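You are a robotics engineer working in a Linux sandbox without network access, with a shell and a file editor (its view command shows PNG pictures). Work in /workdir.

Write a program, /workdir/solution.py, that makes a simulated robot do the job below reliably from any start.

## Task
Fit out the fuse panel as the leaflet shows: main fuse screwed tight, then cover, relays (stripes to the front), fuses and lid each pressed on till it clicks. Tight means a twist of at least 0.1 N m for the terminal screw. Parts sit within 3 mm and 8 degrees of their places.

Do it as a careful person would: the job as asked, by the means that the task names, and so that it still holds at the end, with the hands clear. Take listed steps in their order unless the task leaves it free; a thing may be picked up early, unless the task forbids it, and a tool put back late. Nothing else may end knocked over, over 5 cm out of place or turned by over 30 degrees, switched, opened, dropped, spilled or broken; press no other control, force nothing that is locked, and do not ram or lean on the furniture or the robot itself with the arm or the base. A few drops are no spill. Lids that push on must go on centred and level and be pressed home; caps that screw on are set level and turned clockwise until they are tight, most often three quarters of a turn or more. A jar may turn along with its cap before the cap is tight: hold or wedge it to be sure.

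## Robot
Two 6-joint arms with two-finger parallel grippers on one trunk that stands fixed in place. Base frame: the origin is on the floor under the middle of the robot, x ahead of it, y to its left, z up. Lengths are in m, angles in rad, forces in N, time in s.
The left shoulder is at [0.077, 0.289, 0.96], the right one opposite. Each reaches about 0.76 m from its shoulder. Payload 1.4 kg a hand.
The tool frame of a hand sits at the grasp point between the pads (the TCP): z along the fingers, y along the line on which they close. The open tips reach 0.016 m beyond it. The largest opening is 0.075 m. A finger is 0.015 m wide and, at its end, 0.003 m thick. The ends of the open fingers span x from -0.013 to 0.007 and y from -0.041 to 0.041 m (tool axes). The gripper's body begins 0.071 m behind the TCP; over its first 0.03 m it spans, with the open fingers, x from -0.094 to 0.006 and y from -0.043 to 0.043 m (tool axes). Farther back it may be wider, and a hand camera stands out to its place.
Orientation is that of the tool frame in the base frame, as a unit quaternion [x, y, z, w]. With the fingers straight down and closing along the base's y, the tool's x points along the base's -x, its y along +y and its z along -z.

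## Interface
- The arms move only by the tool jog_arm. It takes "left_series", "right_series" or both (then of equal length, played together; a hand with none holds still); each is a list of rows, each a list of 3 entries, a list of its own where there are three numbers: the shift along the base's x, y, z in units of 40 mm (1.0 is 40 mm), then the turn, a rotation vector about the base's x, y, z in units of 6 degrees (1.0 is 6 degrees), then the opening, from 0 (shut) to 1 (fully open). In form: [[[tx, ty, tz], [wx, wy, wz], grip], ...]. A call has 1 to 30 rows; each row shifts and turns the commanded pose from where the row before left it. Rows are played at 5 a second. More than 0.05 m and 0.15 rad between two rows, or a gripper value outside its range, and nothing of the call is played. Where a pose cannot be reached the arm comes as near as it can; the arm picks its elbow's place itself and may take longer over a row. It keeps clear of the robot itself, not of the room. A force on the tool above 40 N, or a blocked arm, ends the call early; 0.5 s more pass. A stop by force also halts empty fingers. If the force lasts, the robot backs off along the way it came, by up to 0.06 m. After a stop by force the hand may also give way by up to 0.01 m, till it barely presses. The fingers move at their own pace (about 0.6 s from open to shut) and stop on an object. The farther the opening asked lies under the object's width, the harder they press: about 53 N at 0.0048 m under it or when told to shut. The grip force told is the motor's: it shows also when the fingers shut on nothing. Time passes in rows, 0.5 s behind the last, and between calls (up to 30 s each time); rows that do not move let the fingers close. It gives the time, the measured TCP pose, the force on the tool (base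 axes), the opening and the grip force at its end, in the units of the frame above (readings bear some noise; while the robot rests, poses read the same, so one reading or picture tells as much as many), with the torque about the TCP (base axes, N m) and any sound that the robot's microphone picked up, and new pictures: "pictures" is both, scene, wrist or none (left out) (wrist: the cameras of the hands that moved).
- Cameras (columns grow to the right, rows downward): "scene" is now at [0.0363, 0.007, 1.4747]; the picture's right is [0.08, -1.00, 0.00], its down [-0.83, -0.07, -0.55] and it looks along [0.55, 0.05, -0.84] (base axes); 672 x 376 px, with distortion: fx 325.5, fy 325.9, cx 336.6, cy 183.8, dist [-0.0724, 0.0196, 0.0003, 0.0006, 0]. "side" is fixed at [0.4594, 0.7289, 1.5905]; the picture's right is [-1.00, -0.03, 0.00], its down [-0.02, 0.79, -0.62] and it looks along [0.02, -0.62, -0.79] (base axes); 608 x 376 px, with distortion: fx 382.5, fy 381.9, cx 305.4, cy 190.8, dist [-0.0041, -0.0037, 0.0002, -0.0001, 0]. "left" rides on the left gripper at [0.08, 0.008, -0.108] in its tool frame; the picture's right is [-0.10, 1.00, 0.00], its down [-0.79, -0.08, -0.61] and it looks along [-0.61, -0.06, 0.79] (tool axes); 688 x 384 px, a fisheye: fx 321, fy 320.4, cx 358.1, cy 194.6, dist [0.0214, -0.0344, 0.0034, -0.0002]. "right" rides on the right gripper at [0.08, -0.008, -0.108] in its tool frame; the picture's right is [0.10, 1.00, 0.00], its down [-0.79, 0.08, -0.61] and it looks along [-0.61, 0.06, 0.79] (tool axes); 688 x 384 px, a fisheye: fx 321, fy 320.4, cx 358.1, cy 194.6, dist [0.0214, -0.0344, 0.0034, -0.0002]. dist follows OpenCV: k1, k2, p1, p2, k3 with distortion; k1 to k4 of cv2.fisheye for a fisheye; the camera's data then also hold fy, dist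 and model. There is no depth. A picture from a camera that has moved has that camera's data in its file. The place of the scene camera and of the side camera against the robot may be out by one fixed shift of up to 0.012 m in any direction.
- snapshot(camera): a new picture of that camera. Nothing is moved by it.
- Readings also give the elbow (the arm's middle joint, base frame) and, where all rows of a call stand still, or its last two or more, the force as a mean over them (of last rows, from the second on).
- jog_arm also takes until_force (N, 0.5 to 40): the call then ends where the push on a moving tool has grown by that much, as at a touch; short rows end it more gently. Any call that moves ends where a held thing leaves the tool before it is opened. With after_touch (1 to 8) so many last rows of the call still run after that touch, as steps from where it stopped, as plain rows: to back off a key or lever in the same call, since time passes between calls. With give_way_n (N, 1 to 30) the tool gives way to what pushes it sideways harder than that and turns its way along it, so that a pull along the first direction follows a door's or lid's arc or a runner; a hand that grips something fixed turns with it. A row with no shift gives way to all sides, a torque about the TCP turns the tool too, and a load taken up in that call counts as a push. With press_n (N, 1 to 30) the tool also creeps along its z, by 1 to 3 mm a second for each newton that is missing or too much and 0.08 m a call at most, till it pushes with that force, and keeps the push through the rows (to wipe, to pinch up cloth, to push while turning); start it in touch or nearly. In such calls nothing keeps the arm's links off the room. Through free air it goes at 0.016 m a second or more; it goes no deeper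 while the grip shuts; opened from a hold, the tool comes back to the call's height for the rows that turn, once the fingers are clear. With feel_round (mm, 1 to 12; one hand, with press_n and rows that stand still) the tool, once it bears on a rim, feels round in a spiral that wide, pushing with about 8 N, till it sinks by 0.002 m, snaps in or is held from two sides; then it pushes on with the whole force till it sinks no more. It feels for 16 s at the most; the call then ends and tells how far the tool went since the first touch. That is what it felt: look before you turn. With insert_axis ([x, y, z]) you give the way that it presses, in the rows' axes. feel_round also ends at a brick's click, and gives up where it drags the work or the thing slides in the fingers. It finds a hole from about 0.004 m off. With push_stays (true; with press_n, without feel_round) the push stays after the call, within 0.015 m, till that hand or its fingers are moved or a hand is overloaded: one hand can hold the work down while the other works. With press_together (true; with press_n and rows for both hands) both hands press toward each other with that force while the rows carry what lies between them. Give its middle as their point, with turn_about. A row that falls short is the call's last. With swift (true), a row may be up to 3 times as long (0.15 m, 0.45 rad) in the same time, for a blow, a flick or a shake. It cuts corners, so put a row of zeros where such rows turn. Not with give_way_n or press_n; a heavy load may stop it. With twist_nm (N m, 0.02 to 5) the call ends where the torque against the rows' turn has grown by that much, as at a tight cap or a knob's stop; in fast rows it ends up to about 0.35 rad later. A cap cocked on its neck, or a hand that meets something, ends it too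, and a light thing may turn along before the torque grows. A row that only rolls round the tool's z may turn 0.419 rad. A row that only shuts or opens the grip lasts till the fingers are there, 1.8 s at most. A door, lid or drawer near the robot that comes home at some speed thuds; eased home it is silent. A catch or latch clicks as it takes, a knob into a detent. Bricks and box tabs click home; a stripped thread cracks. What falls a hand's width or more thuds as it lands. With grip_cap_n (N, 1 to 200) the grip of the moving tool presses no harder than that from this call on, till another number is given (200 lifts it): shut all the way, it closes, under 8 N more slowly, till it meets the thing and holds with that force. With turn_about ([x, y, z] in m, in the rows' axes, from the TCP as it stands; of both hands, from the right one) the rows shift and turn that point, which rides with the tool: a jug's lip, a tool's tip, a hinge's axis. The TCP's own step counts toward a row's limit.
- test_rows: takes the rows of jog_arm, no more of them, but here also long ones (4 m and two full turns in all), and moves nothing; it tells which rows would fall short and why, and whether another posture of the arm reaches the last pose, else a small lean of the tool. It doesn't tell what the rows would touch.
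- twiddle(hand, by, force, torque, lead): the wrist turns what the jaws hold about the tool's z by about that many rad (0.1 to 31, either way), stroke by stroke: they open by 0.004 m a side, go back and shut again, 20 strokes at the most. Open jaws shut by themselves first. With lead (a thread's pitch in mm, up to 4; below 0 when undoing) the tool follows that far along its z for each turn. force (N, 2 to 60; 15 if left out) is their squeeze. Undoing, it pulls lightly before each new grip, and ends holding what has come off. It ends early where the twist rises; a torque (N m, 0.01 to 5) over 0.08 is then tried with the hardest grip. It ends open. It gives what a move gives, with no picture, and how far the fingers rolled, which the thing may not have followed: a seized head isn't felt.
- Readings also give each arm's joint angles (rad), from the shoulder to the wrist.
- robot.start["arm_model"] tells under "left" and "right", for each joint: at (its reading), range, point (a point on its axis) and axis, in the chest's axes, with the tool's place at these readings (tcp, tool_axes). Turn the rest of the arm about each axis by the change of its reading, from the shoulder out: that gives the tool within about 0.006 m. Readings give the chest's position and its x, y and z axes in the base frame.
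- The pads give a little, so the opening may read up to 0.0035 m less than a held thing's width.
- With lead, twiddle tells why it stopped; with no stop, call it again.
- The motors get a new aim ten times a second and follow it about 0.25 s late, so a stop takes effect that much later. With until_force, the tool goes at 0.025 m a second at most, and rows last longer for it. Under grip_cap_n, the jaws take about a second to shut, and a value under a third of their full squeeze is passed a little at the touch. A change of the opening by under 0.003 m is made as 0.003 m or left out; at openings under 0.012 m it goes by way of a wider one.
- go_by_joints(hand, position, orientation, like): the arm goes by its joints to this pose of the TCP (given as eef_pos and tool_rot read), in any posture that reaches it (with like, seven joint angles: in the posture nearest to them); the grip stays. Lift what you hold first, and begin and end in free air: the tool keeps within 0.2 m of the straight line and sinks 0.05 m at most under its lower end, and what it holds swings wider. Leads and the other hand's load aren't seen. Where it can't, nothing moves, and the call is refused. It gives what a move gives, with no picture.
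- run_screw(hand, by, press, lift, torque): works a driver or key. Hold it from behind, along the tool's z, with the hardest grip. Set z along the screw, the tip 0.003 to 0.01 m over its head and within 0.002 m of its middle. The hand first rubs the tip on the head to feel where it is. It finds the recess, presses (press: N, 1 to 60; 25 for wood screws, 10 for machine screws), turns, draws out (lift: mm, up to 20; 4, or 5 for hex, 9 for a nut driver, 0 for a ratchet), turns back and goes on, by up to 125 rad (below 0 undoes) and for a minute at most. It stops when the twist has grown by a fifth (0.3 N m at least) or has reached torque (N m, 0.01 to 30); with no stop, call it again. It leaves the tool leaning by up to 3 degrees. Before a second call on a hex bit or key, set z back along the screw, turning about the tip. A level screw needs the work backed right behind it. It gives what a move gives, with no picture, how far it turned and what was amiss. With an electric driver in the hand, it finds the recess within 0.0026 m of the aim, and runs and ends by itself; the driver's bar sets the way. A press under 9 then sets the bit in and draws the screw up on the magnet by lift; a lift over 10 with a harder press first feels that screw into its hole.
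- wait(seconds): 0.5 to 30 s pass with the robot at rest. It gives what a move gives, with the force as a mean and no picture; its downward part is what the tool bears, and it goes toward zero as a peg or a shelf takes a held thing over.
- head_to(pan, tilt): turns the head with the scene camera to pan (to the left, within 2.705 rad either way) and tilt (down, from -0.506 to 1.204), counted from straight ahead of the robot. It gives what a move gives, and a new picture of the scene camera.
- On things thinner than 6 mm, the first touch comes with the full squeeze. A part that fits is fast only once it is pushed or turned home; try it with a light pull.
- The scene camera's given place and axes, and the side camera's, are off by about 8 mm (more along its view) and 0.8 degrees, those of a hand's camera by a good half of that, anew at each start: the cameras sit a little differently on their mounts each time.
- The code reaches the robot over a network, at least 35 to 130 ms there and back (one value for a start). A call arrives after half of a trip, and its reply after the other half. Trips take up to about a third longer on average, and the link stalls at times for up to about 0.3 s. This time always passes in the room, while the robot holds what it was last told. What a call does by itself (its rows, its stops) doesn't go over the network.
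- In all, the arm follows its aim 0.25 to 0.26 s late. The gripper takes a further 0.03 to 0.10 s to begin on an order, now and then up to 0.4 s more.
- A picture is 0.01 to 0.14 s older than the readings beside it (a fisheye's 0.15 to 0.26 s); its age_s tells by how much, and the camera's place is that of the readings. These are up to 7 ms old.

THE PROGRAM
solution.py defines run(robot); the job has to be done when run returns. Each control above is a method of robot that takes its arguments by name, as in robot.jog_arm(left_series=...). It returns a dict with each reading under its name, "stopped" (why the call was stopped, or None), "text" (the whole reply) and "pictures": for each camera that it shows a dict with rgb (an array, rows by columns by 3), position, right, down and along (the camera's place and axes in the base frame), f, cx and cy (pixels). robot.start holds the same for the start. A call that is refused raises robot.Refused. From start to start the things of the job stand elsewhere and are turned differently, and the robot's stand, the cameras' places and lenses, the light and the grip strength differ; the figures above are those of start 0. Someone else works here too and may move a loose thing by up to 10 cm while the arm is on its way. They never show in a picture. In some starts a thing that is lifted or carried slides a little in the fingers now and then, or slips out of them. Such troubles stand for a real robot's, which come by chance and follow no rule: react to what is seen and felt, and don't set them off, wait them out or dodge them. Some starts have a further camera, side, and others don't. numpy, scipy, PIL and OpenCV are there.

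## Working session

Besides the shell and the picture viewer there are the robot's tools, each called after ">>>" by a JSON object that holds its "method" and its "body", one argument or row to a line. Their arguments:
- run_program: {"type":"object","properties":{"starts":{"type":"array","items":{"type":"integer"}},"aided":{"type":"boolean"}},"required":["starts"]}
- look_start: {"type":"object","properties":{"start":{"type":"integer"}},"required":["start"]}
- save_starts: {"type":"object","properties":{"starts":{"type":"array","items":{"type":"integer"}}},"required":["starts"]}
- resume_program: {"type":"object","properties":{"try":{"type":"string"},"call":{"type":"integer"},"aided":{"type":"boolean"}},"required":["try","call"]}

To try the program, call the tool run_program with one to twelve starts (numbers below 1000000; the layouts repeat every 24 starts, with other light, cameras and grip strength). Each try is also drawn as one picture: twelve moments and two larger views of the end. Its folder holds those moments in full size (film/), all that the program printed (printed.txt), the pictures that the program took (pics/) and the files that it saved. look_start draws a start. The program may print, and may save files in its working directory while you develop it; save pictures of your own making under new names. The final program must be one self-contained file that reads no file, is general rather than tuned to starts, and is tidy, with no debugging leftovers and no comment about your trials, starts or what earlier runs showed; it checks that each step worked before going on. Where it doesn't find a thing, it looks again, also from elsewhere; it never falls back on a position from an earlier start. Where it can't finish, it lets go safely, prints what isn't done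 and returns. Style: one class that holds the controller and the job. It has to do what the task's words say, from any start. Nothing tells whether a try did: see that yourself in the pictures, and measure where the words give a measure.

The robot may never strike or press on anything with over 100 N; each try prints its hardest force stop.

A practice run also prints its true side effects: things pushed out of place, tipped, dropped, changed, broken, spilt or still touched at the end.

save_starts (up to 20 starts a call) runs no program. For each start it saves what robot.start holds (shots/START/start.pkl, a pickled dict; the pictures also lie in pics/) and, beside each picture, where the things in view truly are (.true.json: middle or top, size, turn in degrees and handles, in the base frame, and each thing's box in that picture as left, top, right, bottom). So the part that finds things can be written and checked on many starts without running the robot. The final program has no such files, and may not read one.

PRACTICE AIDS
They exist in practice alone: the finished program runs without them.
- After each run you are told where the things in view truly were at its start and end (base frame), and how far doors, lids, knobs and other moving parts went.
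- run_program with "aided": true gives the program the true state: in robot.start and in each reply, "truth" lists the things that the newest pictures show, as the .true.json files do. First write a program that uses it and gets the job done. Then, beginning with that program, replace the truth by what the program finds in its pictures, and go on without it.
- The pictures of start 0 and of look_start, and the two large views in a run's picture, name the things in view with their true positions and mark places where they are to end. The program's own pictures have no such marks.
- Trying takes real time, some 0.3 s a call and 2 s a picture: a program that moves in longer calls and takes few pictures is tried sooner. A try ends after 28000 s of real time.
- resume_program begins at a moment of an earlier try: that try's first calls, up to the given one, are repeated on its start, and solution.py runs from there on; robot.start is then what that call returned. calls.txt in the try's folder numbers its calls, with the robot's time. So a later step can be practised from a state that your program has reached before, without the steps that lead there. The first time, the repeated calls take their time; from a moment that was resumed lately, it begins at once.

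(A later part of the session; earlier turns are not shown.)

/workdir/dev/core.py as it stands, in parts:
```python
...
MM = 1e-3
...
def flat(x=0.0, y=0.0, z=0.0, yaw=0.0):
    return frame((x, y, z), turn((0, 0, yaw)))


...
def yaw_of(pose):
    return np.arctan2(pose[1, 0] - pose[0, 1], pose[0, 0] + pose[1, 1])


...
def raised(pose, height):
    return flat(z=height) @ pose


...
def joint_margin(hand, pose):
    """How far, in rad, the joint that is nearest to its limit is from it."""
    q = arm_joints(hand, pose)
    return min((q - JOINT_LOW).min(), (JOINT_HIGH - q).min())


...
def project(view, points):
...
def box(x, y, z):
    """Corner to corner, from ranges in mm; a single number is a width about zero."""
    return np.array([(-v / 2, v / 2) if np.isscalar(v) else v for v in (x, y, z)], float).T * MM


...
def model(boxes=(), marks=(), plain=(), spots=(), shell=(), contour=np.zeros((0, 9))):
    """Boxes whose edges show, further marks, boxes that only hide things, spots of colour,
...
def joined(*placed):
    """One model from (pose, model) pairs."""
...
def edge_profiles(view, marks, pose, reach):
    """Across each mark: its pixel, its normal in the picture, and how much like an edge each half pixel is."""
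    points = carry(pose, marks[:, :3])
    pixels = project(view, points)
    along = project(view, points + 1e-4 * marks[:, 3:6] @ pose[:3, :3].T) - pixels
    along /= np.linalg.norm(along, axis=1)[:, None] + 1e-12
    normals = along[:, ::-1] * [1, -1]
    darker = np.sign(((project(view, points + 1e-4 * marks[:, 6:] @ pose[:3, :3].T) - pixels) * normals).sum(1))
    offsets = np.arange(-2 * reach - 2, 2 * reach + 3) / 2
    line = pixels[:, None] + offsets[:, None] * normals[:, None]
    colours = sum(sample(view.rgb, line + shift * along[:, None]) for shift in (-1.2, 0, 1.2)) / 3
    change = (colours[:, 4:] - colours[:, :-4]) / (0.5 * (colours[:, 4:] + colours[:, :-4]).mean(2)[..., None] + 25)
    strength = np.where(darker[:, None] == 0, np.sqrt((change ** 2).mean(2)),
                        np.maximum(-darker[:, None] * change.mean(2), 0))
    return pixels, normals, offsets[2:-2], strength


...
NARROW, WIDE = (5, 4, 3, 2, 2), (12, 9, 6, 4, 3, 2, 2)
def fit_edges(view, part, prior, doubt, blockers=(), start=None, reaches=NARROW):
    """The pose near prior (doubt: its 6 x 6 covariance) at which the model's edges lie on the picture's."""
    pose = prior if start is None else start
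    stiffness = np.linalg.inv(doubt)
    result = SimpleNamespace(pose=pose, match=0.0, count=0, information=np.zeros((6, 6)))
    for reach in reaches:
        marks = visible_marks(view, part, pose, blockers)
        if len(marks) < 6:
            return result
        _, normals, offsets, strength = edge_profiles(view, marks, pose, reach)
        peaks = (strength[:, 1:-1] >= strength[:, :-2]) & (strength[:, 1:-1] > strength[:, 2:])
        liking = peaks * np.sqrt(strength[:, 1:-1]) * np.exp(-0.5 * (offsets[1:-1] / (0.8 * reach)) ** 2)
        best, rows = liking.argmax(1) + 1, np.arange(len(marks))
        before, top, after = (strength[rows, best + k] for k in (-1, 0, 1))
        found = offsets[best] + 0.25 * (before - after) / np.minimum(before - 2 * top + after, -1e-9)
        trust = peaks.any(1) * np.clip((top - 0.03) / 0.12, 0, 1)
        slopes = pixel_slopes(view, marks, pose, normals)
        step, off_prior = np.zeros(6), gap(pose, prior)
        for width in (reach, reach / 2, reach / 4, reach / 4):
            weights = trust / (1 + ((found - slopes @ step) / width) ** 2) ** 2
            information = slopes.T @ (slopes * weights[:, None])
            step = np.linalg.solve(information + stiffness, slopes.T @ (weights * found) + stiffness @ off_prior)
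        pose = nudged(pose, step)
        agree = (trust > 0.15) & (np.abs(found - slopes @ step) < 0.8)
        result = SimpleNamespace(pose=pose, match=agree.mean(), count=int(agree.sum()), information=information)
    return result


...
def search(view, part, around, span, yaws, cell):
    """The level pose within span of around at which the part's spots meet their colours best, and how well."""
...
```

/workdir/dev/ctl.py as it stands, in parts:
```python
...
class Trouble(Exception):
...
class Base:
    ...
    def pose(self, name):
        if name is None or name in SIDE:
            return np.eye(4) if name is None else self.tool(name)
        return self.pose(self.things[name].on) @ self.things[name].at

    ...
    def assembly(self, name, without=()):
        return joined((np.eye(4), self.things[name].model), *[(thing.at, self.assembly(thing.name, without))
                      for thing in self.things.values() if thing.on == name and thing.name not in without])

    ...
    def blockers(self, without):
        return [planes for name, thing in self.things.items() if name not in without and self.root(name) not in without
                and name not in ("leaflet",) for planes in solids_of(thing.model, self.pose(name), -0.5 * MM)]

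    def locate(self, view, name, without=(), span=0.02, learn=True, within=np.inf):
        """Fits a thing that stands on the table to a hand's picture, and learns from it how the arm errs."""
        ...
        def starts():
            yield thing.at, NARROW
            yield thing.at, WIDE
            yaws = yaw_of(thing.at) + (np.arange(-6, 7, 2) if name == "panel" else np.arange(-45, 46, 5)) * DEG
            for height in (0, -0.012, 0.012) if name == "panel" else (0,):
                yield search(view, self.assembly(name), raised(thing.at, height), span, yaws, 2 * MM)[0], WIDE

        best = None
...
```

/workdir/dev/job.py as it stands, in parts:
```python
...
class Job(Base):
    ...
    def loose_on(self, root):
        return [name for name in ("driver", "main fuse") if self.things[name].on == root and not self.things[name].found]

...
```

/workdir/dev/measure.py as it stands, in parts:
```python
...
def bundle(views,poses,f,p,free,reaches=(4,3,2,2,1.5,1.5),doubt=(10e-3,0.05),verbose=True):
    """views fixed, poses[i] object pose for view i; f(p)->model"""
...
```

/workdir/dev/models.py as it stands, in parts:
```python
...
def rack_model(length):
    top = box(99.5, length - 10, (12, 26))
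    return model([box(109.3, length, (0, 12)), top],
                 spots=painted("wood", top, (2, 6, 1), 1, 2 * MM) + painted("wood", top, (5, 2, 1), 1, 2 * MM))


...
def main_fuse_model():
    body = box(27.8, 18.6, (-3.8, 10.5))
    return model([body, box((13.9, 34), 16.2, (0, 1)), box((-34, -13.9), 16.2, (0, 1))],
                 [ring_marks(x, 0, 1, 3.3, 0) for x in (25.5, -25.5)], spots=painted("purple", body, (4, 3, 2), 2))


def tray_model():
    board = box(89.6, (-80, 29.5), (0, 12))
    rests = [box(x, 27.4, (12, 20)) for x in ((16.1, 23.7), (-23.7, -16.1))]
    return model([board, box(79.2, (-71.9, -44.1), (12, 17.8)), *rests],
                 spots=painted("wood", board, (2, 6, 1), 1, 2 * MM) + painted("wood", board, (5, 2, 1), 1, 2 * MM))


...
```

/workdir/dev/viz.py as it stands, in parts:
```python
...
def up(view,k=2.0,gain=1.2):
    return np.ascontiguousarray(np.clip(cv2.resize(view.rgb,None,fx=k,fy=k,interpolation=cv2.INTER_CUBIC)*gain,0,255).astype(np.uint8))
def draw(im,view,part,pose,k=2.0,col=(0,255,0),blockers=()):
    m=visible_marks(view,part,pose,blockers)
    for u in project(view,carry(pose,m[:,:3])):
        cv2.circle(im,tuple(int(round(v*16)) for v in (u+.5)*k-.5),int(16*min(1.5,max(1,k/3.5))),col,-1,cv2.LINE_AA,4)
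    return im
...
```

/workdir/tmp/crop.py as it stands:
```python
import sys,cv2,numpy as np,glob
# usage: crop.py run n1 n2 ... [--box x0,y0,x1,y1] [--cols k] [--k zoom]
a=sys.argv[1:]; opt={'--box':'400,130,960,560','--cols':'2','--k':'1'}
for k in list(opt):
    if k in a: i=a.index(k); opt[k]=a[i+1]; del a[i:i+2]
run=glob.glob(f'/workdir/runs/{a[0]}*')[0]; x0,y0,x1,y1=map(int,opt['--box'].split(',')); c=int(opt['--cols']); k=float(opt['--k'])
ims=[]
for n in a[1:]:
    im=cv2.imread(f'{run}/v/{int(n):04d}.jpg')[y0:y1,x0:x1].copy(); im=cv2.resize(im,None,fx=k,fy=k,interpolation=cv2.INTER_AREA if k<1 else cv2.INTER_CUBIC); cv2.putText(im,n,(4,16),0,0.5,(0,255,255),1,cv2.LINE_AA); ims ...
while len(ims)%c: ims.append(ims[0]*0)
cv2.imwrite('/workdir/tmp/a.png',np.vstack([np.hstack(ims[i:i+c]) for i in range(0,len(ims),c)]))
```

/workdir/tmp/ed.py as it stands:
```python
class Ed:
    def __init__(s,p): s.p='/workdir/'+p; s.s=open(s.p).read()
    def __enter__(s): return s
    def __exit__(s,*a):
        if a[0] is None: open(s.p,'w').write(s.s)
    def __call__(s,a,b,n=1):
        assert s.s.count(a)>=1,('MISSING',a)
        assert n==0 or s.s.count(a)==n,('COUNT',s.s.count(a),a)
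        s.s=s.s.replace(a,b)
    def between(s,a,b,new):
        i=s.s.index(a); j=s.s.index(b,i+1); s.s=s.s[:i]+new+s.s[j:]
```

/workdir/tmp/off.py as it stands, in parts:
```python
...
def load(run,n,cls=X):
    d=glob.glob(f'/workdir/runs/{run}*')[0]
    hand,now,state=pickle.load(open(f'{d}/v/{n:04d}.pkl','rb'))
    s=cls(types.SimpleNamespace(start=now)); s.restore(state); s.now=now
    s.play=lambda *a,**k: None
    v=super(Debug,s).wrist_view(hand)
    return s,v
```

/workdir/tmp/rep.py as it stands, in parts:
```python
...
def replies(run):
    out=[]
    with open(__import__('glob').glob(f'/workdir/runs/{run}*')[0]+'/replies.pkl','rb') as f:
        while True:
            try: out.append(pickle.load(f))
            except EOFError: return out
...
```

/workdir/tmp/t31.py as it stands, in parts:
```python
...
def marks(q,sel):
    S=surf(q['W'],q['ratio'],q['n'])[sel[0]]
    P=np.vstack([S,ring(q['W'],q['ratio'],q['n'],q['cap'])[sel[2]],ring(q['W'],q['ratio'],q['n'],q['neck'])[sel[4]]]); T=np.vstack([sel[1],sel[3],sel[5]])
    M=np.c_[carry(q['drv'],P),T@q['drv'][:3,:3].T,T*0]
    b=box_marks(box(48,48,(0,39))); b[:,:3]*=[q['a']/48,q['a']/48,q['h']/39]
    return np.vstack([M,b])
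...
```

View /workdir/tmp/a.png

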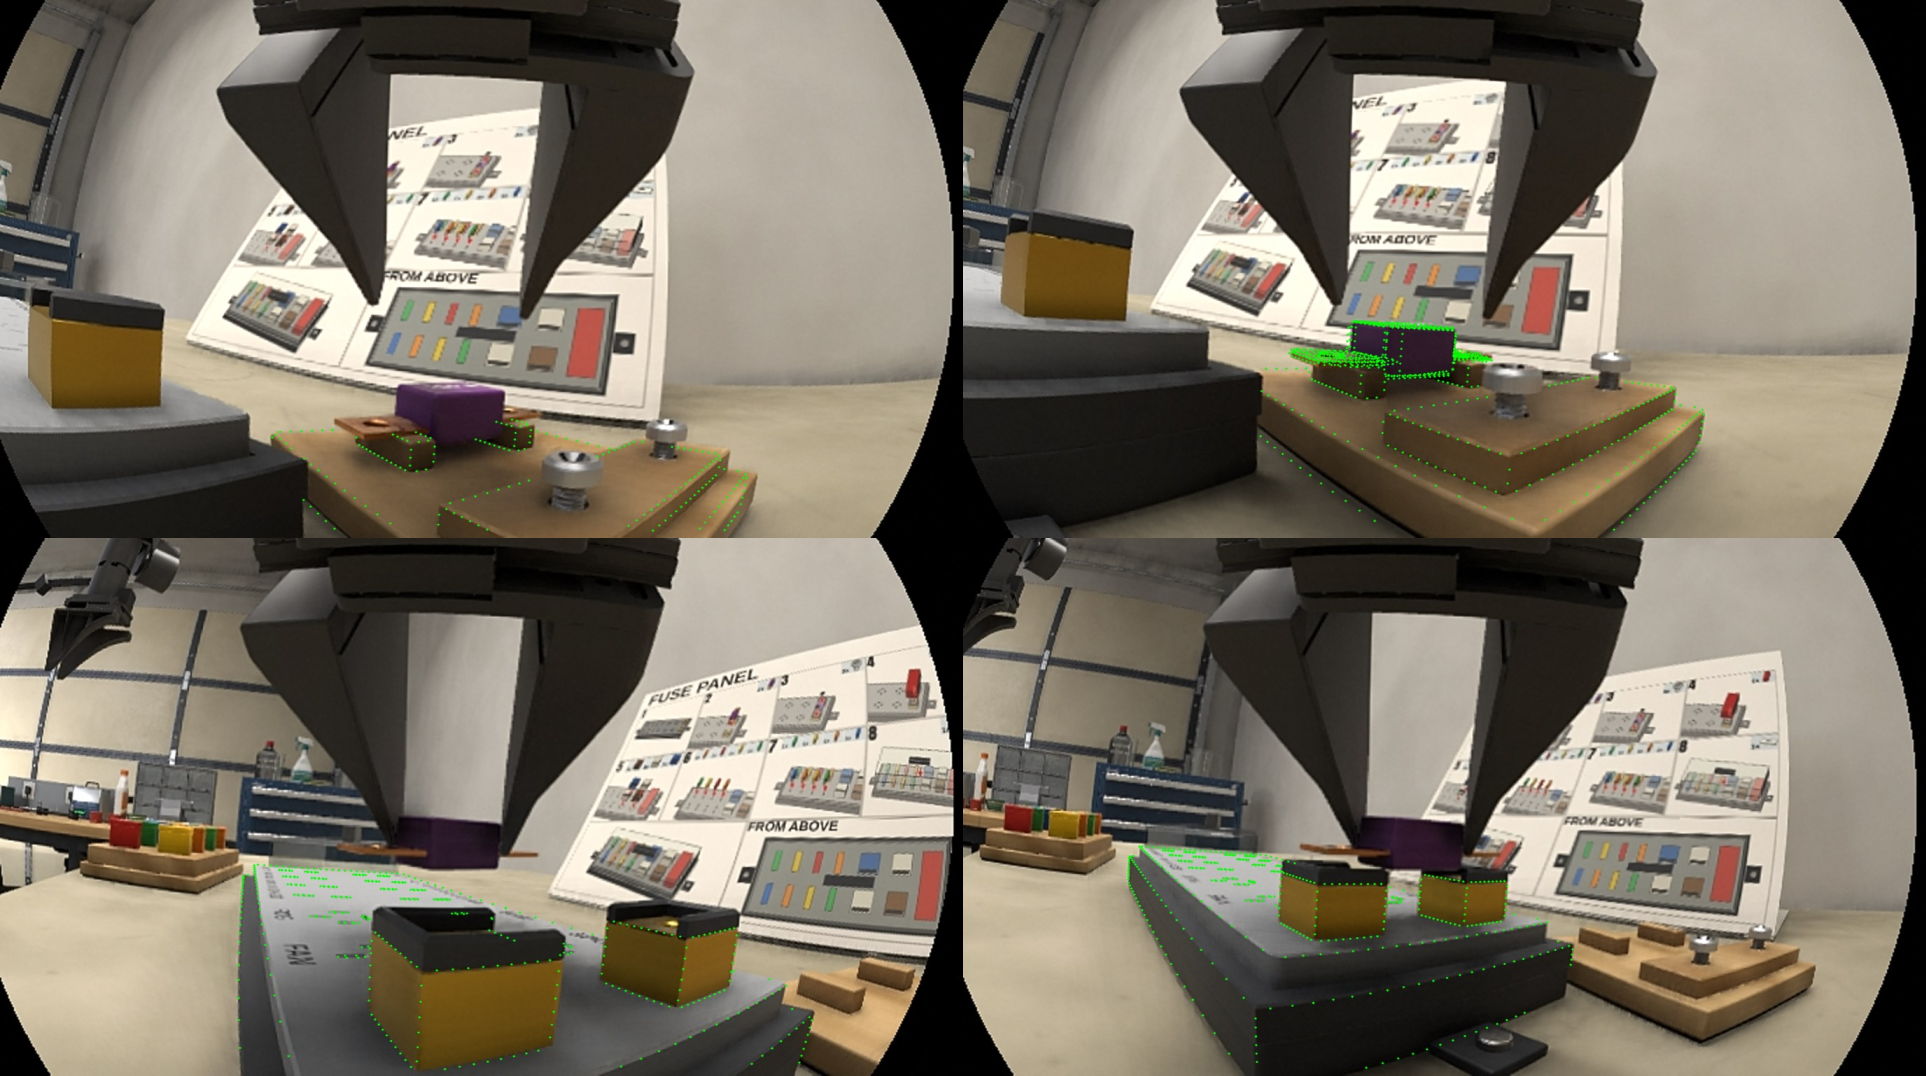

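```bash
cd /workdir/tmp; cat off.py; cat rep.py; python3 - <<'P'
import pickle,numpy as np
np.set_printoptions(linewidth=200,suppress=True,precision=3)
f=open('../runs/043_start43/replies.pkl','rb')
try:
  while True:
    n,k,kw,r=pickle.load(f)
    if 28<=n<=37:
        rows=kw.get('right_series',[])
        print(n,k,len(rows),r['t'],r['right_eef_pos'],r['right_joint angles'],r['right_contact_force'])
        if n==32:
            for row in rows: print('    ',np.array(row[0])*40,np.array(row[1])*6)
except EOFError: pass
P
```

```text
import sys,glob; sys.path.insert(0,'/workdir/dev')
from job import *
from hook import *
import types
class X(Debug,Job):
    def note(s,*w):
        if s.verbose: print(*[fmt(x) for x in w])
    def shown(s,*a,**k): pass
def load(run,n,cls=X):
    d=glob.glob(f'/workdir/runs/{run}*')[0]
    hand,now,state=pickle.load(open(f'{d}/v/{n:04d}.pkl','rb'))
    s=cls(types.SimpleNamespace(start=now)); s.restore(state); s.now=now
    s.play=lambda *a,**k: None
    v=super(Debug,s).wrist_view(hand)
    return s,v
import sys; sys.path.insert(0,'/workdir/dev')
from hook import *
def replies(run):
    out=[]
    with open(__import__('glob').glob(f'/workdir/runs/{run}*')[0]+'/replies.pkl','rb') as f:
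        while True:
            try: out.append(pickle.load(f))
            except EOFError: return out
def rd(r,h): return frame(r[f"{h}_eef_pos"], Rotation.from_quat(r[f"{h}_tool_rot"]).as_matrix())
28 jog_arm 2 76.3 [0.6074, 0.0085, 0.824] [0.396, 0.998, 0.0, 1.286, -0.089, 1.019, -0.365] [-1.3, 0.2, -0.1]
29 jog_arm 5 79.0 [0.6077, 0.0096, 0.8564] [0.396, 0.942, 0.0, 1.253, 0.002, 1.019, -0.367] [-1.2, 0.3, -0.2]
30 jog_arm 21 84.3 [0.2638, -0.4579, 0.9716] [-0.581, 0.042, 0.0, 1.808, 1.243, 1.555, -0.536] [1.5, -1.0, -0.4]
31 head_to 0 85.4 [0.264, -0.4578, 0.9715] [-0.581, 0.042, 0.0, 1.808, 1.243, 1.555, -0.536] [1.3, -0.5, 0.3]
32 jog_arm 21 92.7 [0.4503, -0.3475, 0.7972] [-0.22, 1.005, 0.0, 1.131, 1.337, 1.096, -1.264] [1.1, -1.2, 2.2]
     [23.238  2.488 -9.1  ] [3.142 0.367 6.278]
     [ 23.07    4.31  -11.201] [3.166 0.243 6.172]
     [ 22.595   6.227 -13.25 ] [3.2   0.125 6.053]
     [ 21.802   8.196 -15.222] [3.242 0.014 5.92 ]
     [ 20.689  10.176 -17.094] [ 3.29  -0.089  5.773]
     [ 19.259  12.124 -18.843] [ 3.343 -0.184  5.614]
     [ 17.521  13.999 -20.448] [ 3.399 -0.27   5.442]
     [ 15.49   15.758 -21.892] [ 3.457 -0.346  5.259]
     [ 13.189  17.362 -23.156] [ 3.516 -0.412  5.064]
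     [ 10.644  18.774 -24.227] [ 3.572 -0.468  4.86 ]
     [  7.886  19.96  -25.093] [ 3.625 -0.514  4.646]
     [  4.954  20.894 -25.743] [ 3.674 -0.551  4.424]
     [  1.885  21.549 -26.171] [ 3.716 -0.578  4.194]
     [ -1.276  21.907 -26.372] [ 3.75  -0.597  3.959]
     [ -4.484  21.955 -26.345] [ 3.776 -0.609  3.718]
     [ -7.694  21.686 -26.089] [ 3.792 -0.613  3.473]
     [-10.859  21.098 -25.609] [ 3.796 -0.612  3.226]
     [-13.933  20.196 -24.909] [ 3.789 -0.607  2.977]
     [-16.87   18.991 -23.996] [ 3.769 -0.598  2.727]
     [-19.629  17.498 -22.882] [ 3.737 -0.587  2.478]
     [0. 0. 0.] [0. 0. 0.]
33 jog_arm 3 93.9 [0.4502, -0.3477, 0.7967] [-0.22, 0.995, 0.0, 1.148, 1.319, 1.098, -1.264] [1.3, -1.1, 1.2]
34 jog_arm 5 95.5 [0.4513, -0.348, 0.8304] [-0.22, 0.949, 0.0, 1.093, 1.417, 1.1, -1.264] [-3.5, 0.7, 0.6]
35 jog_arm 10 98.4 [0.261, -0.4579, 0.9704] [-0.586, 0.042, 0.0, 1.813, 1.244, 1.559, -0.529] [2.5, -0.2, 1.1]
36 head_to 0 99.5 [0.2608, -0.4578, 0.9704] [-0.586, 0.042, 0.0, 1.813, 1.244, 1.559, -0.529] [0.5, -0.8, 0.8]
37 jog_arm 21 107.0 [0.6047, -0.0563, 0.8372] [0.328, 0.822, 0.0, 1.583, -0.265, 1.176, -0.236] [-0.5, 0.6, 0.7]
```

```bash
cd /workdir; python3 - <<'P'
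import cv2,numpy as np
ims=[cv2.imread(f'runs/043_start43/v/{n:04d}.jpg')[330:768,300:1200] for n in (11,18,19,20)]
cv2.imwrite('tmp/a.png',np.vstack([np.hstack(ims[:2]),np.hstack(ims[2:])]))
P
```

```text
(no output)
```

View /workdir/tmp/a.png

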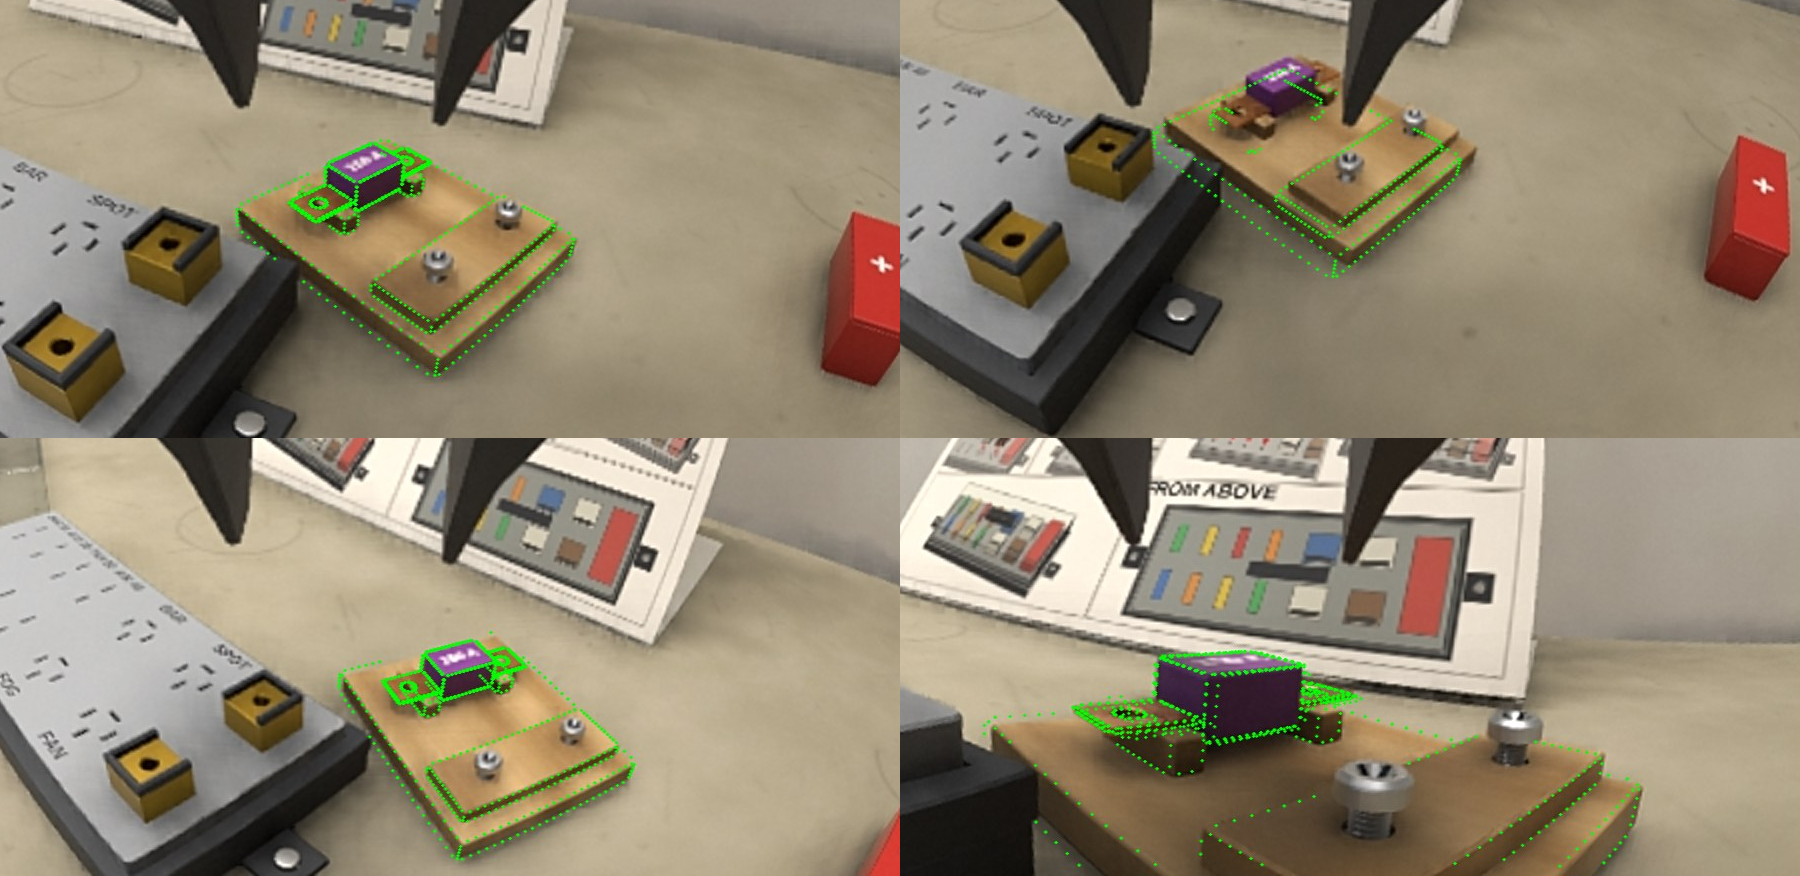

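```bash
cd /workdir; cat dev/measure.py; grep -H "locate tray" runs/0[34]*/dbg.txt | cut -c1-70 | awk '{print $1,$4,$5}' | tr '\n' ';' | cut -c1-3000
```

```text
import sys; sys.path.insert(0,'/workdir/dev')
from viz import *
np.set_printoptions(linewidth=200,suppress=True,precision=2)
def load(run,tag):
    L=pickle.load(open(f'/workdir/runs/{run}/log.pkl','rb'))
    out=[]
    for r in L:
        if r['tag'] in tag.split(',') and r.get('pictures'):
            v=make_view(r['pictures'][r['hand']]); v.hand=r['hand']; v.r=r
            v.read=frame(r[v.hand+'_eef_pos'],Rotation.from_quat(r[v.hand+'_tool_rot']).as_matrix())
            v.pose0=v.pose.copy()
            out.append(v)
    return out
def finger_block(v):
    # rough occluder for shut fingers and body in tool frame
    T=v.pose@inverse(inverse(v.read)@v.pose0)
    return [solid(T,box((-60,8),(-6,6),(-10,18))),solid(T,box((-60,8),(-16,16),(-30,-10))),solid(T,box((-90,10),(-30,30),(-80,-30))),solid(T,box((-90,15),(-60,60),(-120,-62)))]
def bundle(views,poses,f,p,free,reaches=(4,3,2,2,1.5,1.5),doubt=(10e-3,0.05),verbose=True):
    """views fixed, poses[i] object pose for view i; f(p)->model"""
    p=dict(p); poses=[x.copy() for x in poses]; n=len(free)
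    for reach in reaches:
        M=f(p); D=[]
        for k in free:
            q=dict(p); q[k]+=1e-4; m2=f(q).marks
            D.append((m2[:,:3]-M.marks[:,:3])/1e-4 if len(m2)==len(M.marks) else M.marks[:,:3]*0)
        D=np.array(D).reshape(n,len(M.marks),3)
        rows=[]
        for i,(v,P) in enumerate(zip(views,poses)):
            pts=carry(P,M.marks[:,:3]); sh=in_picture(v,project(v,pts))
            sh[sh]=~hidden(v.pose[:3,3],pts[sh],solids_of(M,P,0.1*MM)+finger_block(v))
            marks=M.marks[sh]
            if len(marks)<5: continue
            _,normals,offsets,strength=edge_profiles(v,marks,P,int(np.ceil(reach)))
            peaks=(strength[:,1:-1]>=strength[:,:-2])&(strength[:,1:-1]>strength[:,2:])
            liking=peaks*np.sqrt(strength[:,1:-1])*np.exp(-0.5*(offsets[1:-1]/(0.8*reach))**2)
            best,r=liking.argmax(1)+1,np.arange(len(marks))
            b,t,a=(strength[r,best+k] for k in(-1,0,1))
            found=offsets[best]+0.25*(b-a)/np.minimum(b-2*t+a,-1e-9)
            trust=peaks.any(1)*np.clip((t-0.03)/0.12,0,1)
            sl=pixel_slopes(v,marks,P,normals)
            J=np.zeros((len(marks),n+6*len(views))); J[:,n+6*i:n+6*i+6]=sl
            J[:,:n]=np.einsum('kmj,mj->mk',D[:,sh]@P[:3,:3].T,sl[:,:3])
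            rows.append((J,found,trust))
        J=np.vstack([r[0] for r in rows]); found=np.concatenate([r[1] for r in rows]); trust=np.concatenate([r[2] for r in rows])
        reg=np.r_[[1/2.0**2]*n,np.tile(np.r_[[1/doubt[0]**2]*3,[1/doubt[1]**2]*3],len(views))]
        step=np.zeros(J.shape[1])
        for w in(reach,reach/2,reach/3,reach/3):
            W=trust/(1+((found-J@step)/w)**2)**2
            H=J.T@(J*W[:,None])+np.diag(reg); step=np.linalg.solve(H,J.T@(W*found))
        for k,d in zip(free,step): p[k]+=d
        poses=[nudged(P,step[n+6*i:n+6*i+6]) for i,P in enumerate(poses)]
    e=found-J@step; good=(trust>0.15)&(np.abs(e)<0.8)
    sd=np.sqrt(np.diag(np.linalg.inv(H)))[:n]*0.4
    if verbose:
        print('match',round(good.mean(),2),'rms',round(np.sqrt((e[good]**2).mean()),2))
        print(', '.join(f'{k}={p[k]:.2f}({s:.2f})' for k,s in zip(free,sd)))
    return p,poses
runs/038_start38/dbg.txt:[10] 0.32 109;runs/038_start38/dbg.txt:[11] 0.62 85;runs/038_start38/dbg.txt:[12] 0.70 182;runs/038_start38/dbg.txt:[13] 0.62 157;runs/038_start38/dbg.txt:[22] 0.60 154;runs/038_start38/dbg.txt:[23] 0.48 144;runs/038_start38/dbg.txt:[23] 0.48 145;runs/038_start38/dbg.txt:[27] 0.61 140;runs/038_start38/dbg.txt:[28] 0.60 171;runs/038_start38/dbg.txt:[29] 0.57 164;runs/038_start38/dbg.txt:[40] 0.52 156;runs/038_start38/dbg.txt:[41] 0.39 109;runs/038_start38/dbg.txt:[41] 0.54 148;runs/042_start43/dbg.txt:[11] 0.68 185;runs/042_start43/dbg.txt:[12] 0.59 100;runs/042_start43/dbg.txt:[13] 0.61 148;runs/042_start43/dbg.txt:[20] 0.71 163;runs/043_start43/dbg.txt:[11] 0.65 187;runs/043_start43/dbg.txt:[12] 0.23 48;runs/043_start43/dbg.txt:[13] 0.42 78;runs/043_start43/dbg.txt:[14] 0.39 72;runs/043_start43/dbg.txt:[18] 0.38 111;runs/043_start43/dbg.txt:[19] 0.66 200;runs/043_start43/dbg.txt:[20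] 0.52 85;runs/043_start43/dbg.txt:[21] 0.58 135;
```

```bash
cd /workdir/tmp; cat > t42.py <<'P'
from off import *
import measure,re
measure.finger_block=lambda v: list(v.blockers)+v.others
views=[];poses=[]
for f in sorted(glob.glob('../runs/0[2-4]*/dbg.txt')):
    run=f.split('/')[2]; seen={}
    for l in open(f):
        m=re.match(r'\[(\d+)\] locate tray (\S+)',l)
        if m: seen[int(m[1])]=max(seen.get(int(m[1]),0),float(m[2]))
    for n,q in seen.items():
        if q<0.5: continue
        try: s,v=load(run,n)
        except Exception as e: continue
        if s.things['main fuse'].on!='tray': continue
        s.verbose=False
        if not s.locate(v,'tray',[],span=0.05): continue
        v.others=s.blockers(['tray']); v.s=s; v.tag=(run,n)
        views.append(v); poses.append(s.pose('tray'))
print(len(views),[v.tag for v in views])
def f(p):
    g=lambda *k: tuple(p[x] for x in k)
    board=box(g('x0','x1'),g('y0','y1'),g('z0','z1'))
    rests=[box(x,p['rw'],(p['z1'],20)) for x in (g('r0','r1'),(-p['r1'],-p['r0']))]
    return joined((np.eye(4),model([board,box(p['sw'],g('s0','s1'),g('z1','z2')),*rests])),(flat(0,0,20*MM),main_fuse_model()))
p=dict(x0=-44.8,x1=44.8,y0=-80,y1=29.5,z0=0,z1=12,z2=17.8,sw=79.2,s0=-71.9,s1=-44.1,rw=27.4,r0=16.1,r1=23.7)
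p,poses=measure.bundle(views,poses,f,p,list(p),reaches=(6,5,4,3,2,2,1.5,1.5))
pickle.dump((p,),open('tray.pkl','wb'))
ims=[]
for v,P in list(zip(views,poses))[-6:]:
    im=up(v,2,1.15); draw(im,v,f(p),P,2,blockers=v.others); ims.append(im[::-1,::-1,::-1][330:768,300:1200])
cv2.imwrite('a.png',np.vstack([np.hstack(ims[k:k+2]) for k in (0,2,4)]))
P
python3 t42.py
```

```text
14 [('026_start16', 12), ('026_start16', 13), ('026_start16', 14), ('038_start38', 11), ('038_start38', 12), ('038_start38', 13), ('042_start43', 11), ('042_start43', 12), ('042_start43', 13), ('042_start43', 20), ('043_start43', 11), ('043_start43', 19), ('043_start43', 20), ('043_start43', 21)]
match 0.75 rms 0.35
x0=-46.29(0.04), x1=43.44(0.08), y0=-82.23(0.07), y1=28.84(0.05), z0=2.69(0.05), z1=12.07(0.03), z2=18.23(0.03), sw=80.62(0.08), s0=-72.91(0.07), s1=-44.69(0.04), rw=28.01(0.06), r0=16.43(0.05), r1=24.17(0.05)
```

View /workdir/tmp/a.png

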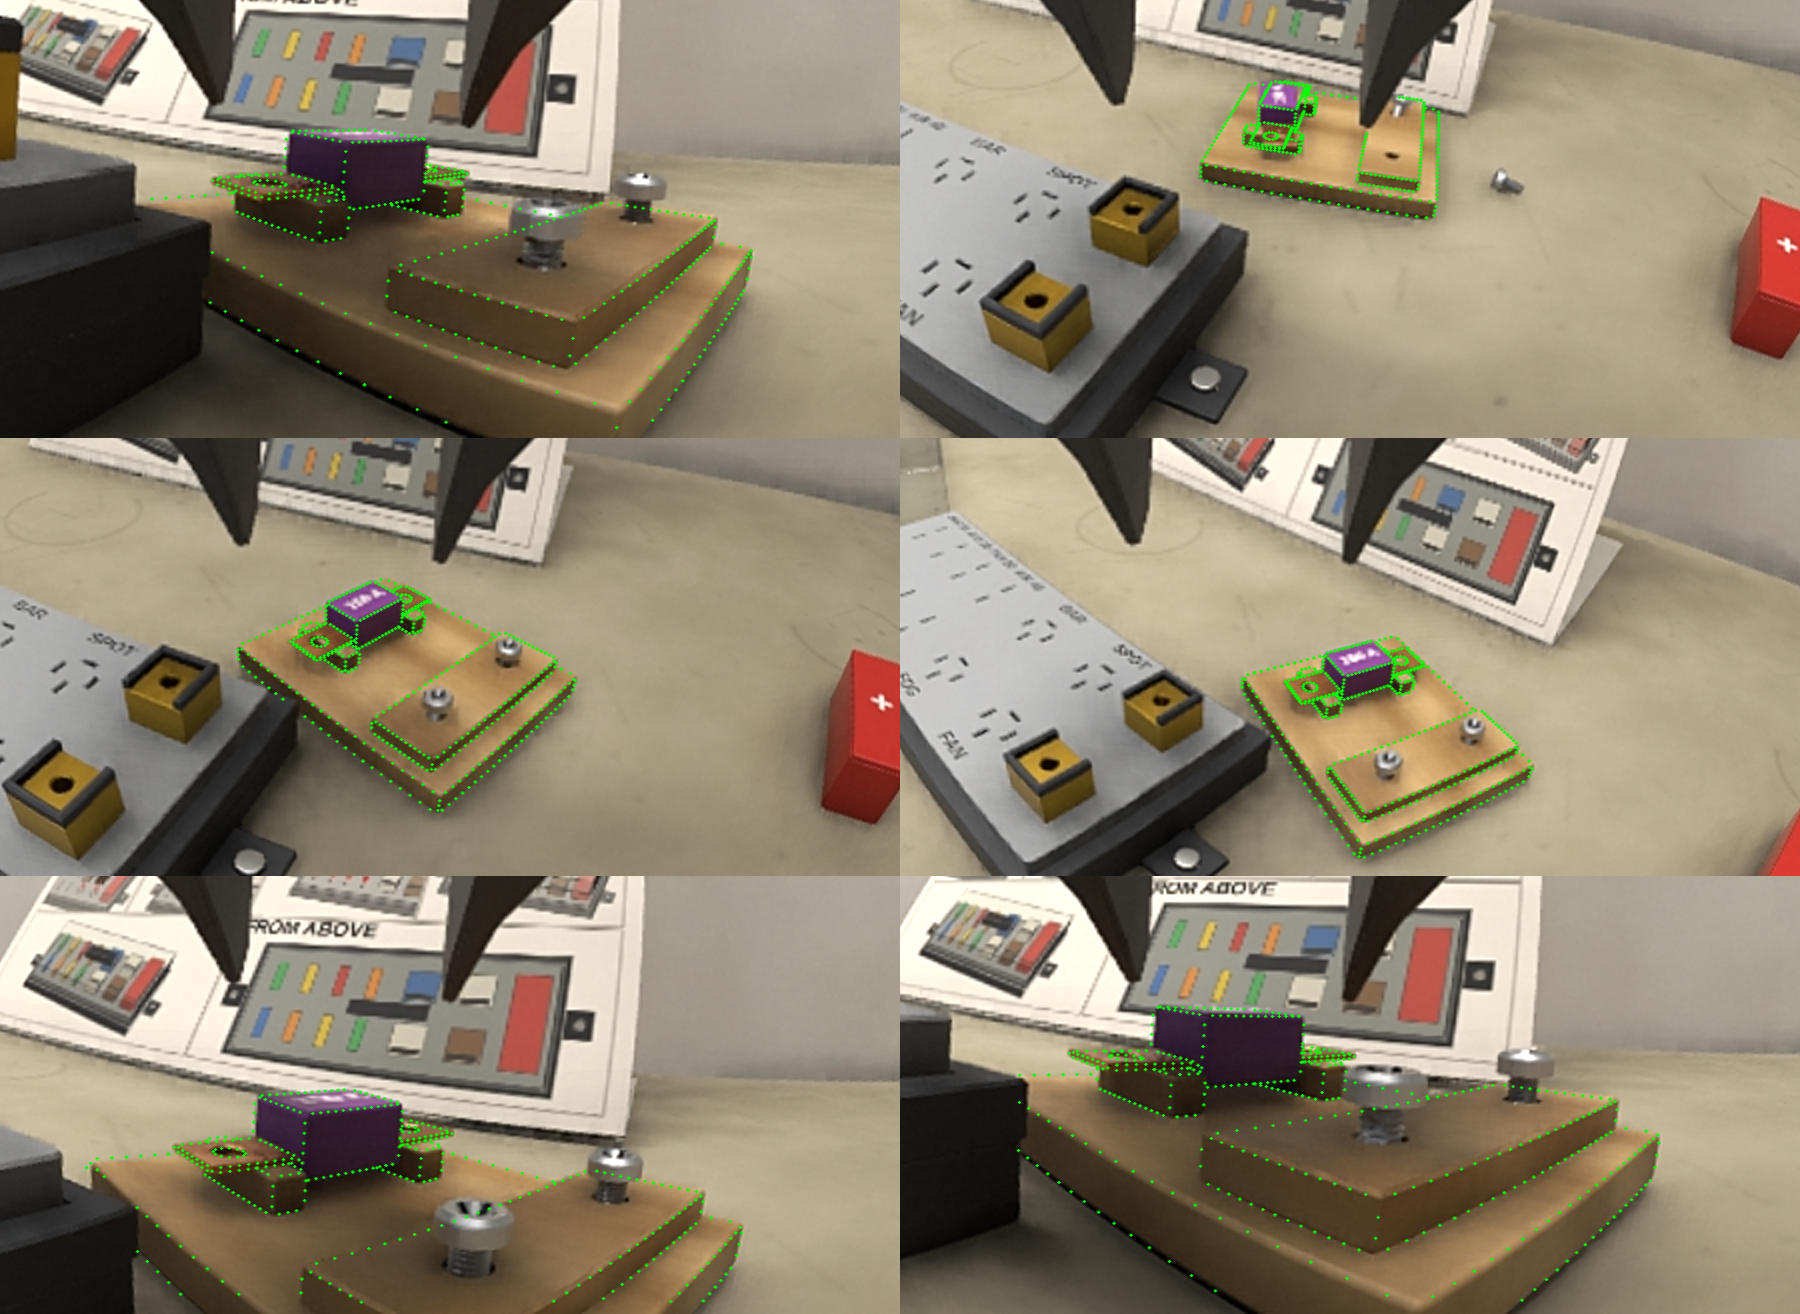

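```bash
cd /workdir/tmp; cat > t43.py <<'P'
from off import *
import measure,re
measure.finger_block=lambda v: list(v.blockers)+v.others
def gather(root,ok=lambda s:True,every=1):
  views=[];poses=[]
  for f in sorted(glob.glob('../runs/0[2-4]*/dbg.txt')):
    run=f.split('/')[2]; seen={}
    for l in open(f):
        m=re.match(r'\[(\d+)\] locate '+root+r' (\S+)',l)
        if m: seen[int(m[1])]=max(seen.get(int(m[1]),0),float(m[2]))
    for n,q in list(seen.items())[::every]:
        if q<0.5: continue
        try: s,v=load(run,n)
        except Exception as e: continue
        if not ok(s): continue
        s.verbose=False
        if not s.locate(v,root,[],span=0.05): continue
        v.others=s.blockers([root]); v.s=s; v.tag=(run,n)
        views.append(v); poses.append(s.pose(root))
  return views,poses
if __name__=='__main__':
  views,poses=gather('tray',lambda s:s.things['main fuse'].on=='tray')
  def f(p):
    g=lambda *k: tuple(p[x] for x in k)
    board=box(p['w'],g('y0','y1'),g('z0','z1'))
    rests=[box(x,p['rw'],(p['z1'],20)) for x in (g('r0','r1'),(-p['r1'],-p['r0']))]
    return joined((np.eye(4),model([board,box(p['sw'],g('s0','s1'),g('z1','z2')),*rests])),(flat(0,0,20*MM),main_fuse_model()))
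  p=dict(w=90,y0=-82,y1=29.5,z0=2,z1=12,z2=18,sw=80,s0=-72,s1=-44,rw=28,r0=16,r1=24)
  p,poses=measure.bundle(views,poses,f,p,list(p),reaches=(4,3,2,2,1.5,1.5))
  for root,L in (('fuse rack',159.3),('relay rack',119.6)):
    views,poses=gather(root,lambda s:sum(t.on==root for t in s.things.values())==(8 if root[0]=='f' else 4)); print(root,len(views))
    s=views[-1].s; parts=[(t.at,t.model) for t in s.things.values() if t.on==root]
    def f(p): return joined((np.eye(4),model([box(p['w'],p['l'],(p['z0'],p['z1'])),box(p['w2'],p['l2'],(p['z1'],p['z2']))])),*parts)
    p=dict(w=109.3,l=L,z0=0,z1=12,w2=99.5,l2=L-10,z2=26)
    measure.bundle(views,poses,f,p,[],reaches=(4,3,2,2,1.5,1.5)) if 0 else None
    p,poses=measure.bundle(views,poses,f,p,list(p),reaches=(6,5,4,3,2,2,1.5,1.5))
P
python3 t43.py; grep -h "locate .* rack" ../runs/038*/dbg.txt | awk '{print $5}' | tr '\n' ' '
```

```text
match 0.73 rms 0.36
w=92.15(0.08), y0=-82.20(0.07), y1=28.79(0.05), z0=2.46(0.05), z1=11.93(0.03), z2=18.06(0.03), sw=80.32(0.08), s0=-72.63(0.07), s1=-44.43(0.04), rw=28.05(0.06), r0=16.60(0.05), r1=24.01(0.05)
fuse rack 6
match 0.77 rms 0.37
w=109.95(0.13), l=157.98(0.20), z0=12.33(0.24), z1=12.71(0.17), w2=99.71(0.06), l2=149.58(0.08), z2=25.26(0.05)
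relay rack 12
match 0.68 rms 0.37
w=109.63(0.07), l=120.19(0.10), z0=11.96(0.17), z1=12.42(0.12), w2=99.50(0.04), l2=109.72(0.07), z2=25.50(0.03)
0.82 0.54 0.50 0.50 0.73 0.55 0.50 0.50 0.73 0.57 0.50 0.68 0.38 0.69 0.74 0.67 0.76 0.71 0.77 0.79 0.73 0.78 0.75 0.67 0.64 0.83 0.74 0.74 0.73 0.82 0.80 0.75 0.73 0.73 0.72 
```

```bash
cd /workdir/tmp; cat > t44.py <<'P'
from off import *
import re
class Y(X):
    def note(s,*w):
        if w[0]=='locate': s.res=w
rows={}
for f in sorted(glob.glob('../runs/0[34]*/dbg.txt')):
    run=f.split('/')[2]; seen={}
    if run[:3] not in('038','042','043'): continue
    for l in open(f):
        m=re.match(r'\[(\d+)\] locate (\D+) (\S+)',l)
        if m: seen[int(m[1]),m[2]]=float(m[3])
    for (n,root),q in seen.items():
        if root=='panel' and q>0.62 and n%8: continue
        try: s,v=load(run,n,Y)
        except Exception as e: continue
        s.locate(v,root,s.loose_on(root),span=0.02)
        rows.setdefault(root,[]).append(f'{run[1:3]}:{n} {q:.2f}>{s.res[2]:.2f}')
for k,r in rows.items(): print(k,' | '.join(r))
P
cd ..; python3 - <<'P'
import sys; sys.path.insert(0,'tmp')
from ed import Ed
with Ed('dev/models.py') as e:
    e("board = box(89.6, (-80, 29.5), (0, 12))","board = box(91.5, (-82, 29), (2.3, 12))")
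    e("box(x, 27.4, (12, 20)) for x in ((16.1, 23.7), (-23.7, -16.1))","box(x, 28, (12, 20)) for x in ((16.4, 24), (-24, -16.4))")
    e("box(79.2, (-71.9, -44.1), (12, 17.8))","box(80, (-72.4, -44.3), (12, 18))")
    e("top = box(99.5, length - 10, (12, 26))","top = box(99.5, length - 10, (12, 25.6))")
    e("box(109.3, length, (0, 12))","box(109.8, length, (2.3, 12))")
with Ed('dev/core.py') as e:
    e('''    darker = np.sign(((project(view, points + 1e-4 * marks[:, 6:] @ pose[:3, :3].T) - pixels) * normals).sum(1))
''','''    darker = ((project(view, points + MM * marks[:, 6:] @ pose[:3, :3].T) - pixels) * normals).sum(1)
''')
    e("np.maximum(-darker[:, None] * change.mean(2), 0))\n    return pixels, normals, offsets[2:-2], strength",
      "np.maximum(-np.sign(darker)[:, None] * change.mean(2), 0))\n    return np.where(darker == 0, 1, np.minimum(darker ** 2, 1)), normals, offsets[2:-2], strength")
    e("Across each mark: its pixel, its normal","Across each mark: how plainly it should show, its normal")
    e("        _, normals, offsets, strength = edge_profiles(view, marks, pose, reach)","        plain, normals, offsets, strength = edge_profiles(view, marks, pose, reach)")
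    e("match=agree.mean()","match=agree @ plain / (plain.sum() + 1e-9)")
with Ed('dev/ctl.py') as e:
    e('''                yield search(view, self.assembly(name), raised(thing.at, height), span, yaws, 2 * MM)[0], WIDE
''','''                found = search(view, self.assembly(name), raised(thing.at, height), span, yaws, 2 * MM)[0]
                yield found, WIDE
            for x, y in ((5, 0), (-5, 0), (0, 5), (0, -5)) if name != "panel" else ():
                yield flat(x * MM, y * MM) @ found, NARROW
''')
P
cd tmp; python3 t44.py
```

```text
panel 38:8 0.85>0.87 | 38:48 0.84>0.88 | 38:60 0.62>0.77 | 38:62 0.36>0.36 | 38:63 0.48>0.54 | 38:80 0.65>0.76 | 38:88 0.66>0.78 | 38:91 0.09>0.11 | 38:96 0.65>0.72 | 38:144 0.73>0.75 | 38:165 0.59>0.58 | 38:166 0.51>0.56 | 38:182 0.61>0.61 | 38:184 0.62>0.62 | 38:214 0.62>0.62 | 38:255 0.61>0.61 | 38:256 0.59>0.59 | 38:269 0.58>0.59 | 38:270 0.53>0.57 | 38:271 0.56>0.56 | 38:272 0.55>0.55 | 38:312 0.67>0.68 | 42:8 0.91>0.90 | 43:8 0.91>0.91 | 43:26 0.45>0.57 | 43:27 0.47>0.60 | 43:28 0.47>0.59 | 43:37 0.55>0.76 | 43:38 0.49>0.71 | 43:39 0.49>0.72 | 43:40 0.48>0.70 | 43:44 0.59>0.80 | 43:45 0.51>0.70 | 43:46 0.50>0.69 | 43:47 0.50>0.68
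tray 38:10 0.32>0.29 | 38:11 0.62>0.59 | 38:12 0.70>0.68 | 38:13 0.62>0.69 | 38:22 0.60>0.63 | 38:23 0.48>0.61 | 38:27 0.61>0.60 | 38:28 0.60>0.67 | 38:29 0.57>0.63 | 38:40 0.52>0.38 | 38:41 0.54>0.63 | 42:11 0.68>0.85 | 42:12 0.59>0.72 | 42:13 0.61>0.68 | 42:20 0.71>0.77 | 43:11 0.65>0.65 | 43:12 0.23>0.22 | 43:13 0.42>0.59 | 43:14 0.39>0.59 | 43:18 0.38>0.64 | 43:19 0.66>0.73 | 43:20 0.52>0.67 | 43:21 0.58>0.69
stand 38:53 0.73>0.68 | 38:54 0.60>0.94 | 38:55 0.78>0.78 | 38:66 0.81>0.84 | 38:67 0.90>0.91 | 38:68 0.87>0.87 | 38:74 0.77>0.77 | 38:75 0.73>0.73 | 38:76 0.67>0.67 | 38:101 0.79>0.84 | 38:102 0.75>0.75 | 38:103 0.75>0.75
cover 38:107 0.41>0.23 | 38:108 0.77>0.75 | 38:109 0.39>0.39 | 38:113 0.85>0.77 | 38:114 0.82>0.73 | 38:115 0.75>0.75 | 38:123 0.72>0.77 | 38:124 0.79>0.79 | 38:125 0.73>0.73
relay rack 38:139 0.82>0.82 | 38:145 0.54>0.53 | 38:146 0.50>0.52 | 38:150 0.73>0.73 | 38:152 0.55>0.55 | 38:153 0.50>0.55 | 38:157 0.73>0.73 | 38:159 0.57>0.58 | 38:160 0.50>0.53 | 38:175 0.68>0.72 | 38:176 0.69>0.72 | 38:191 0.74>0.77 | 38:192 0.67>0.76 | 38:206 0.76>0.82 | 38:207 0.71>0.80
fuse rack 38:222 0.77>0.78 | 38:223 0.79>0.79 | 38:224 0.73>0.75 | 38:236 0.78>0.79 | 38:237 0.75>0.76 | 38:249 0.67>0.73 | 38:250 0.64>0.71 | 38:263 0.83>0.84 | 38:264 0.74>0.76 | 38:279 0.74>0.78 | 38:280 0.73>0.78 | 38:292 0.82>0.81 | 38:293 0.80>0.83 | 38:305 0.75>0.85 | 38:306 0.73>0.79 | 38:318 0.73>0.83 | 38:319 0.72>0.77
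lid 38:331 0.63>0.63 | 38:332 0.66>0.66 | 38:333 0.62>0.62
```

```bash
cd /workdir; python3 - <<'P'
import sys; sys.path.insert(0,'tmp')
from ed import Ed
with Ed('dev/ctl.py') as e:
    e('if fit.match < (0.52 if name == "panel" else 0.44) or','if fit.match < (0.52 if name == "panel" and shift > 5 * MM else 0.44) or')
    e("                    around, span = thing.at, 0.14\n","                    around, span, yaws = thing.at, 0.14, yaw_of(thing.at) / DEG + np.arange(-48, 49, 6)\n")
    e('''        self.note("travel room", best[0] / MM, "lift", lift)
''','''        self.note("travel room", best[0] / MM, "lift", lift)
        if best[0] < -3 * MM or joint_margin(hand, end) < -0.15:
            raise Trouble(f"the {hand} arm has no free way to its goal")
''')
P
grep -h "travel room" runs/0[34]*/dbg.txt | awk '{print $4}' | sort -n | head -12 | tr '\n' ' '; python3 tmp/crop.py 038 166 270 --box 200,100,1200,768 --k 0.9
```

```text
-234.32 20.27 20.55 20.75 20.83 20.86 20.93 21.28 21.32 21.32 21.60 21.62 
```

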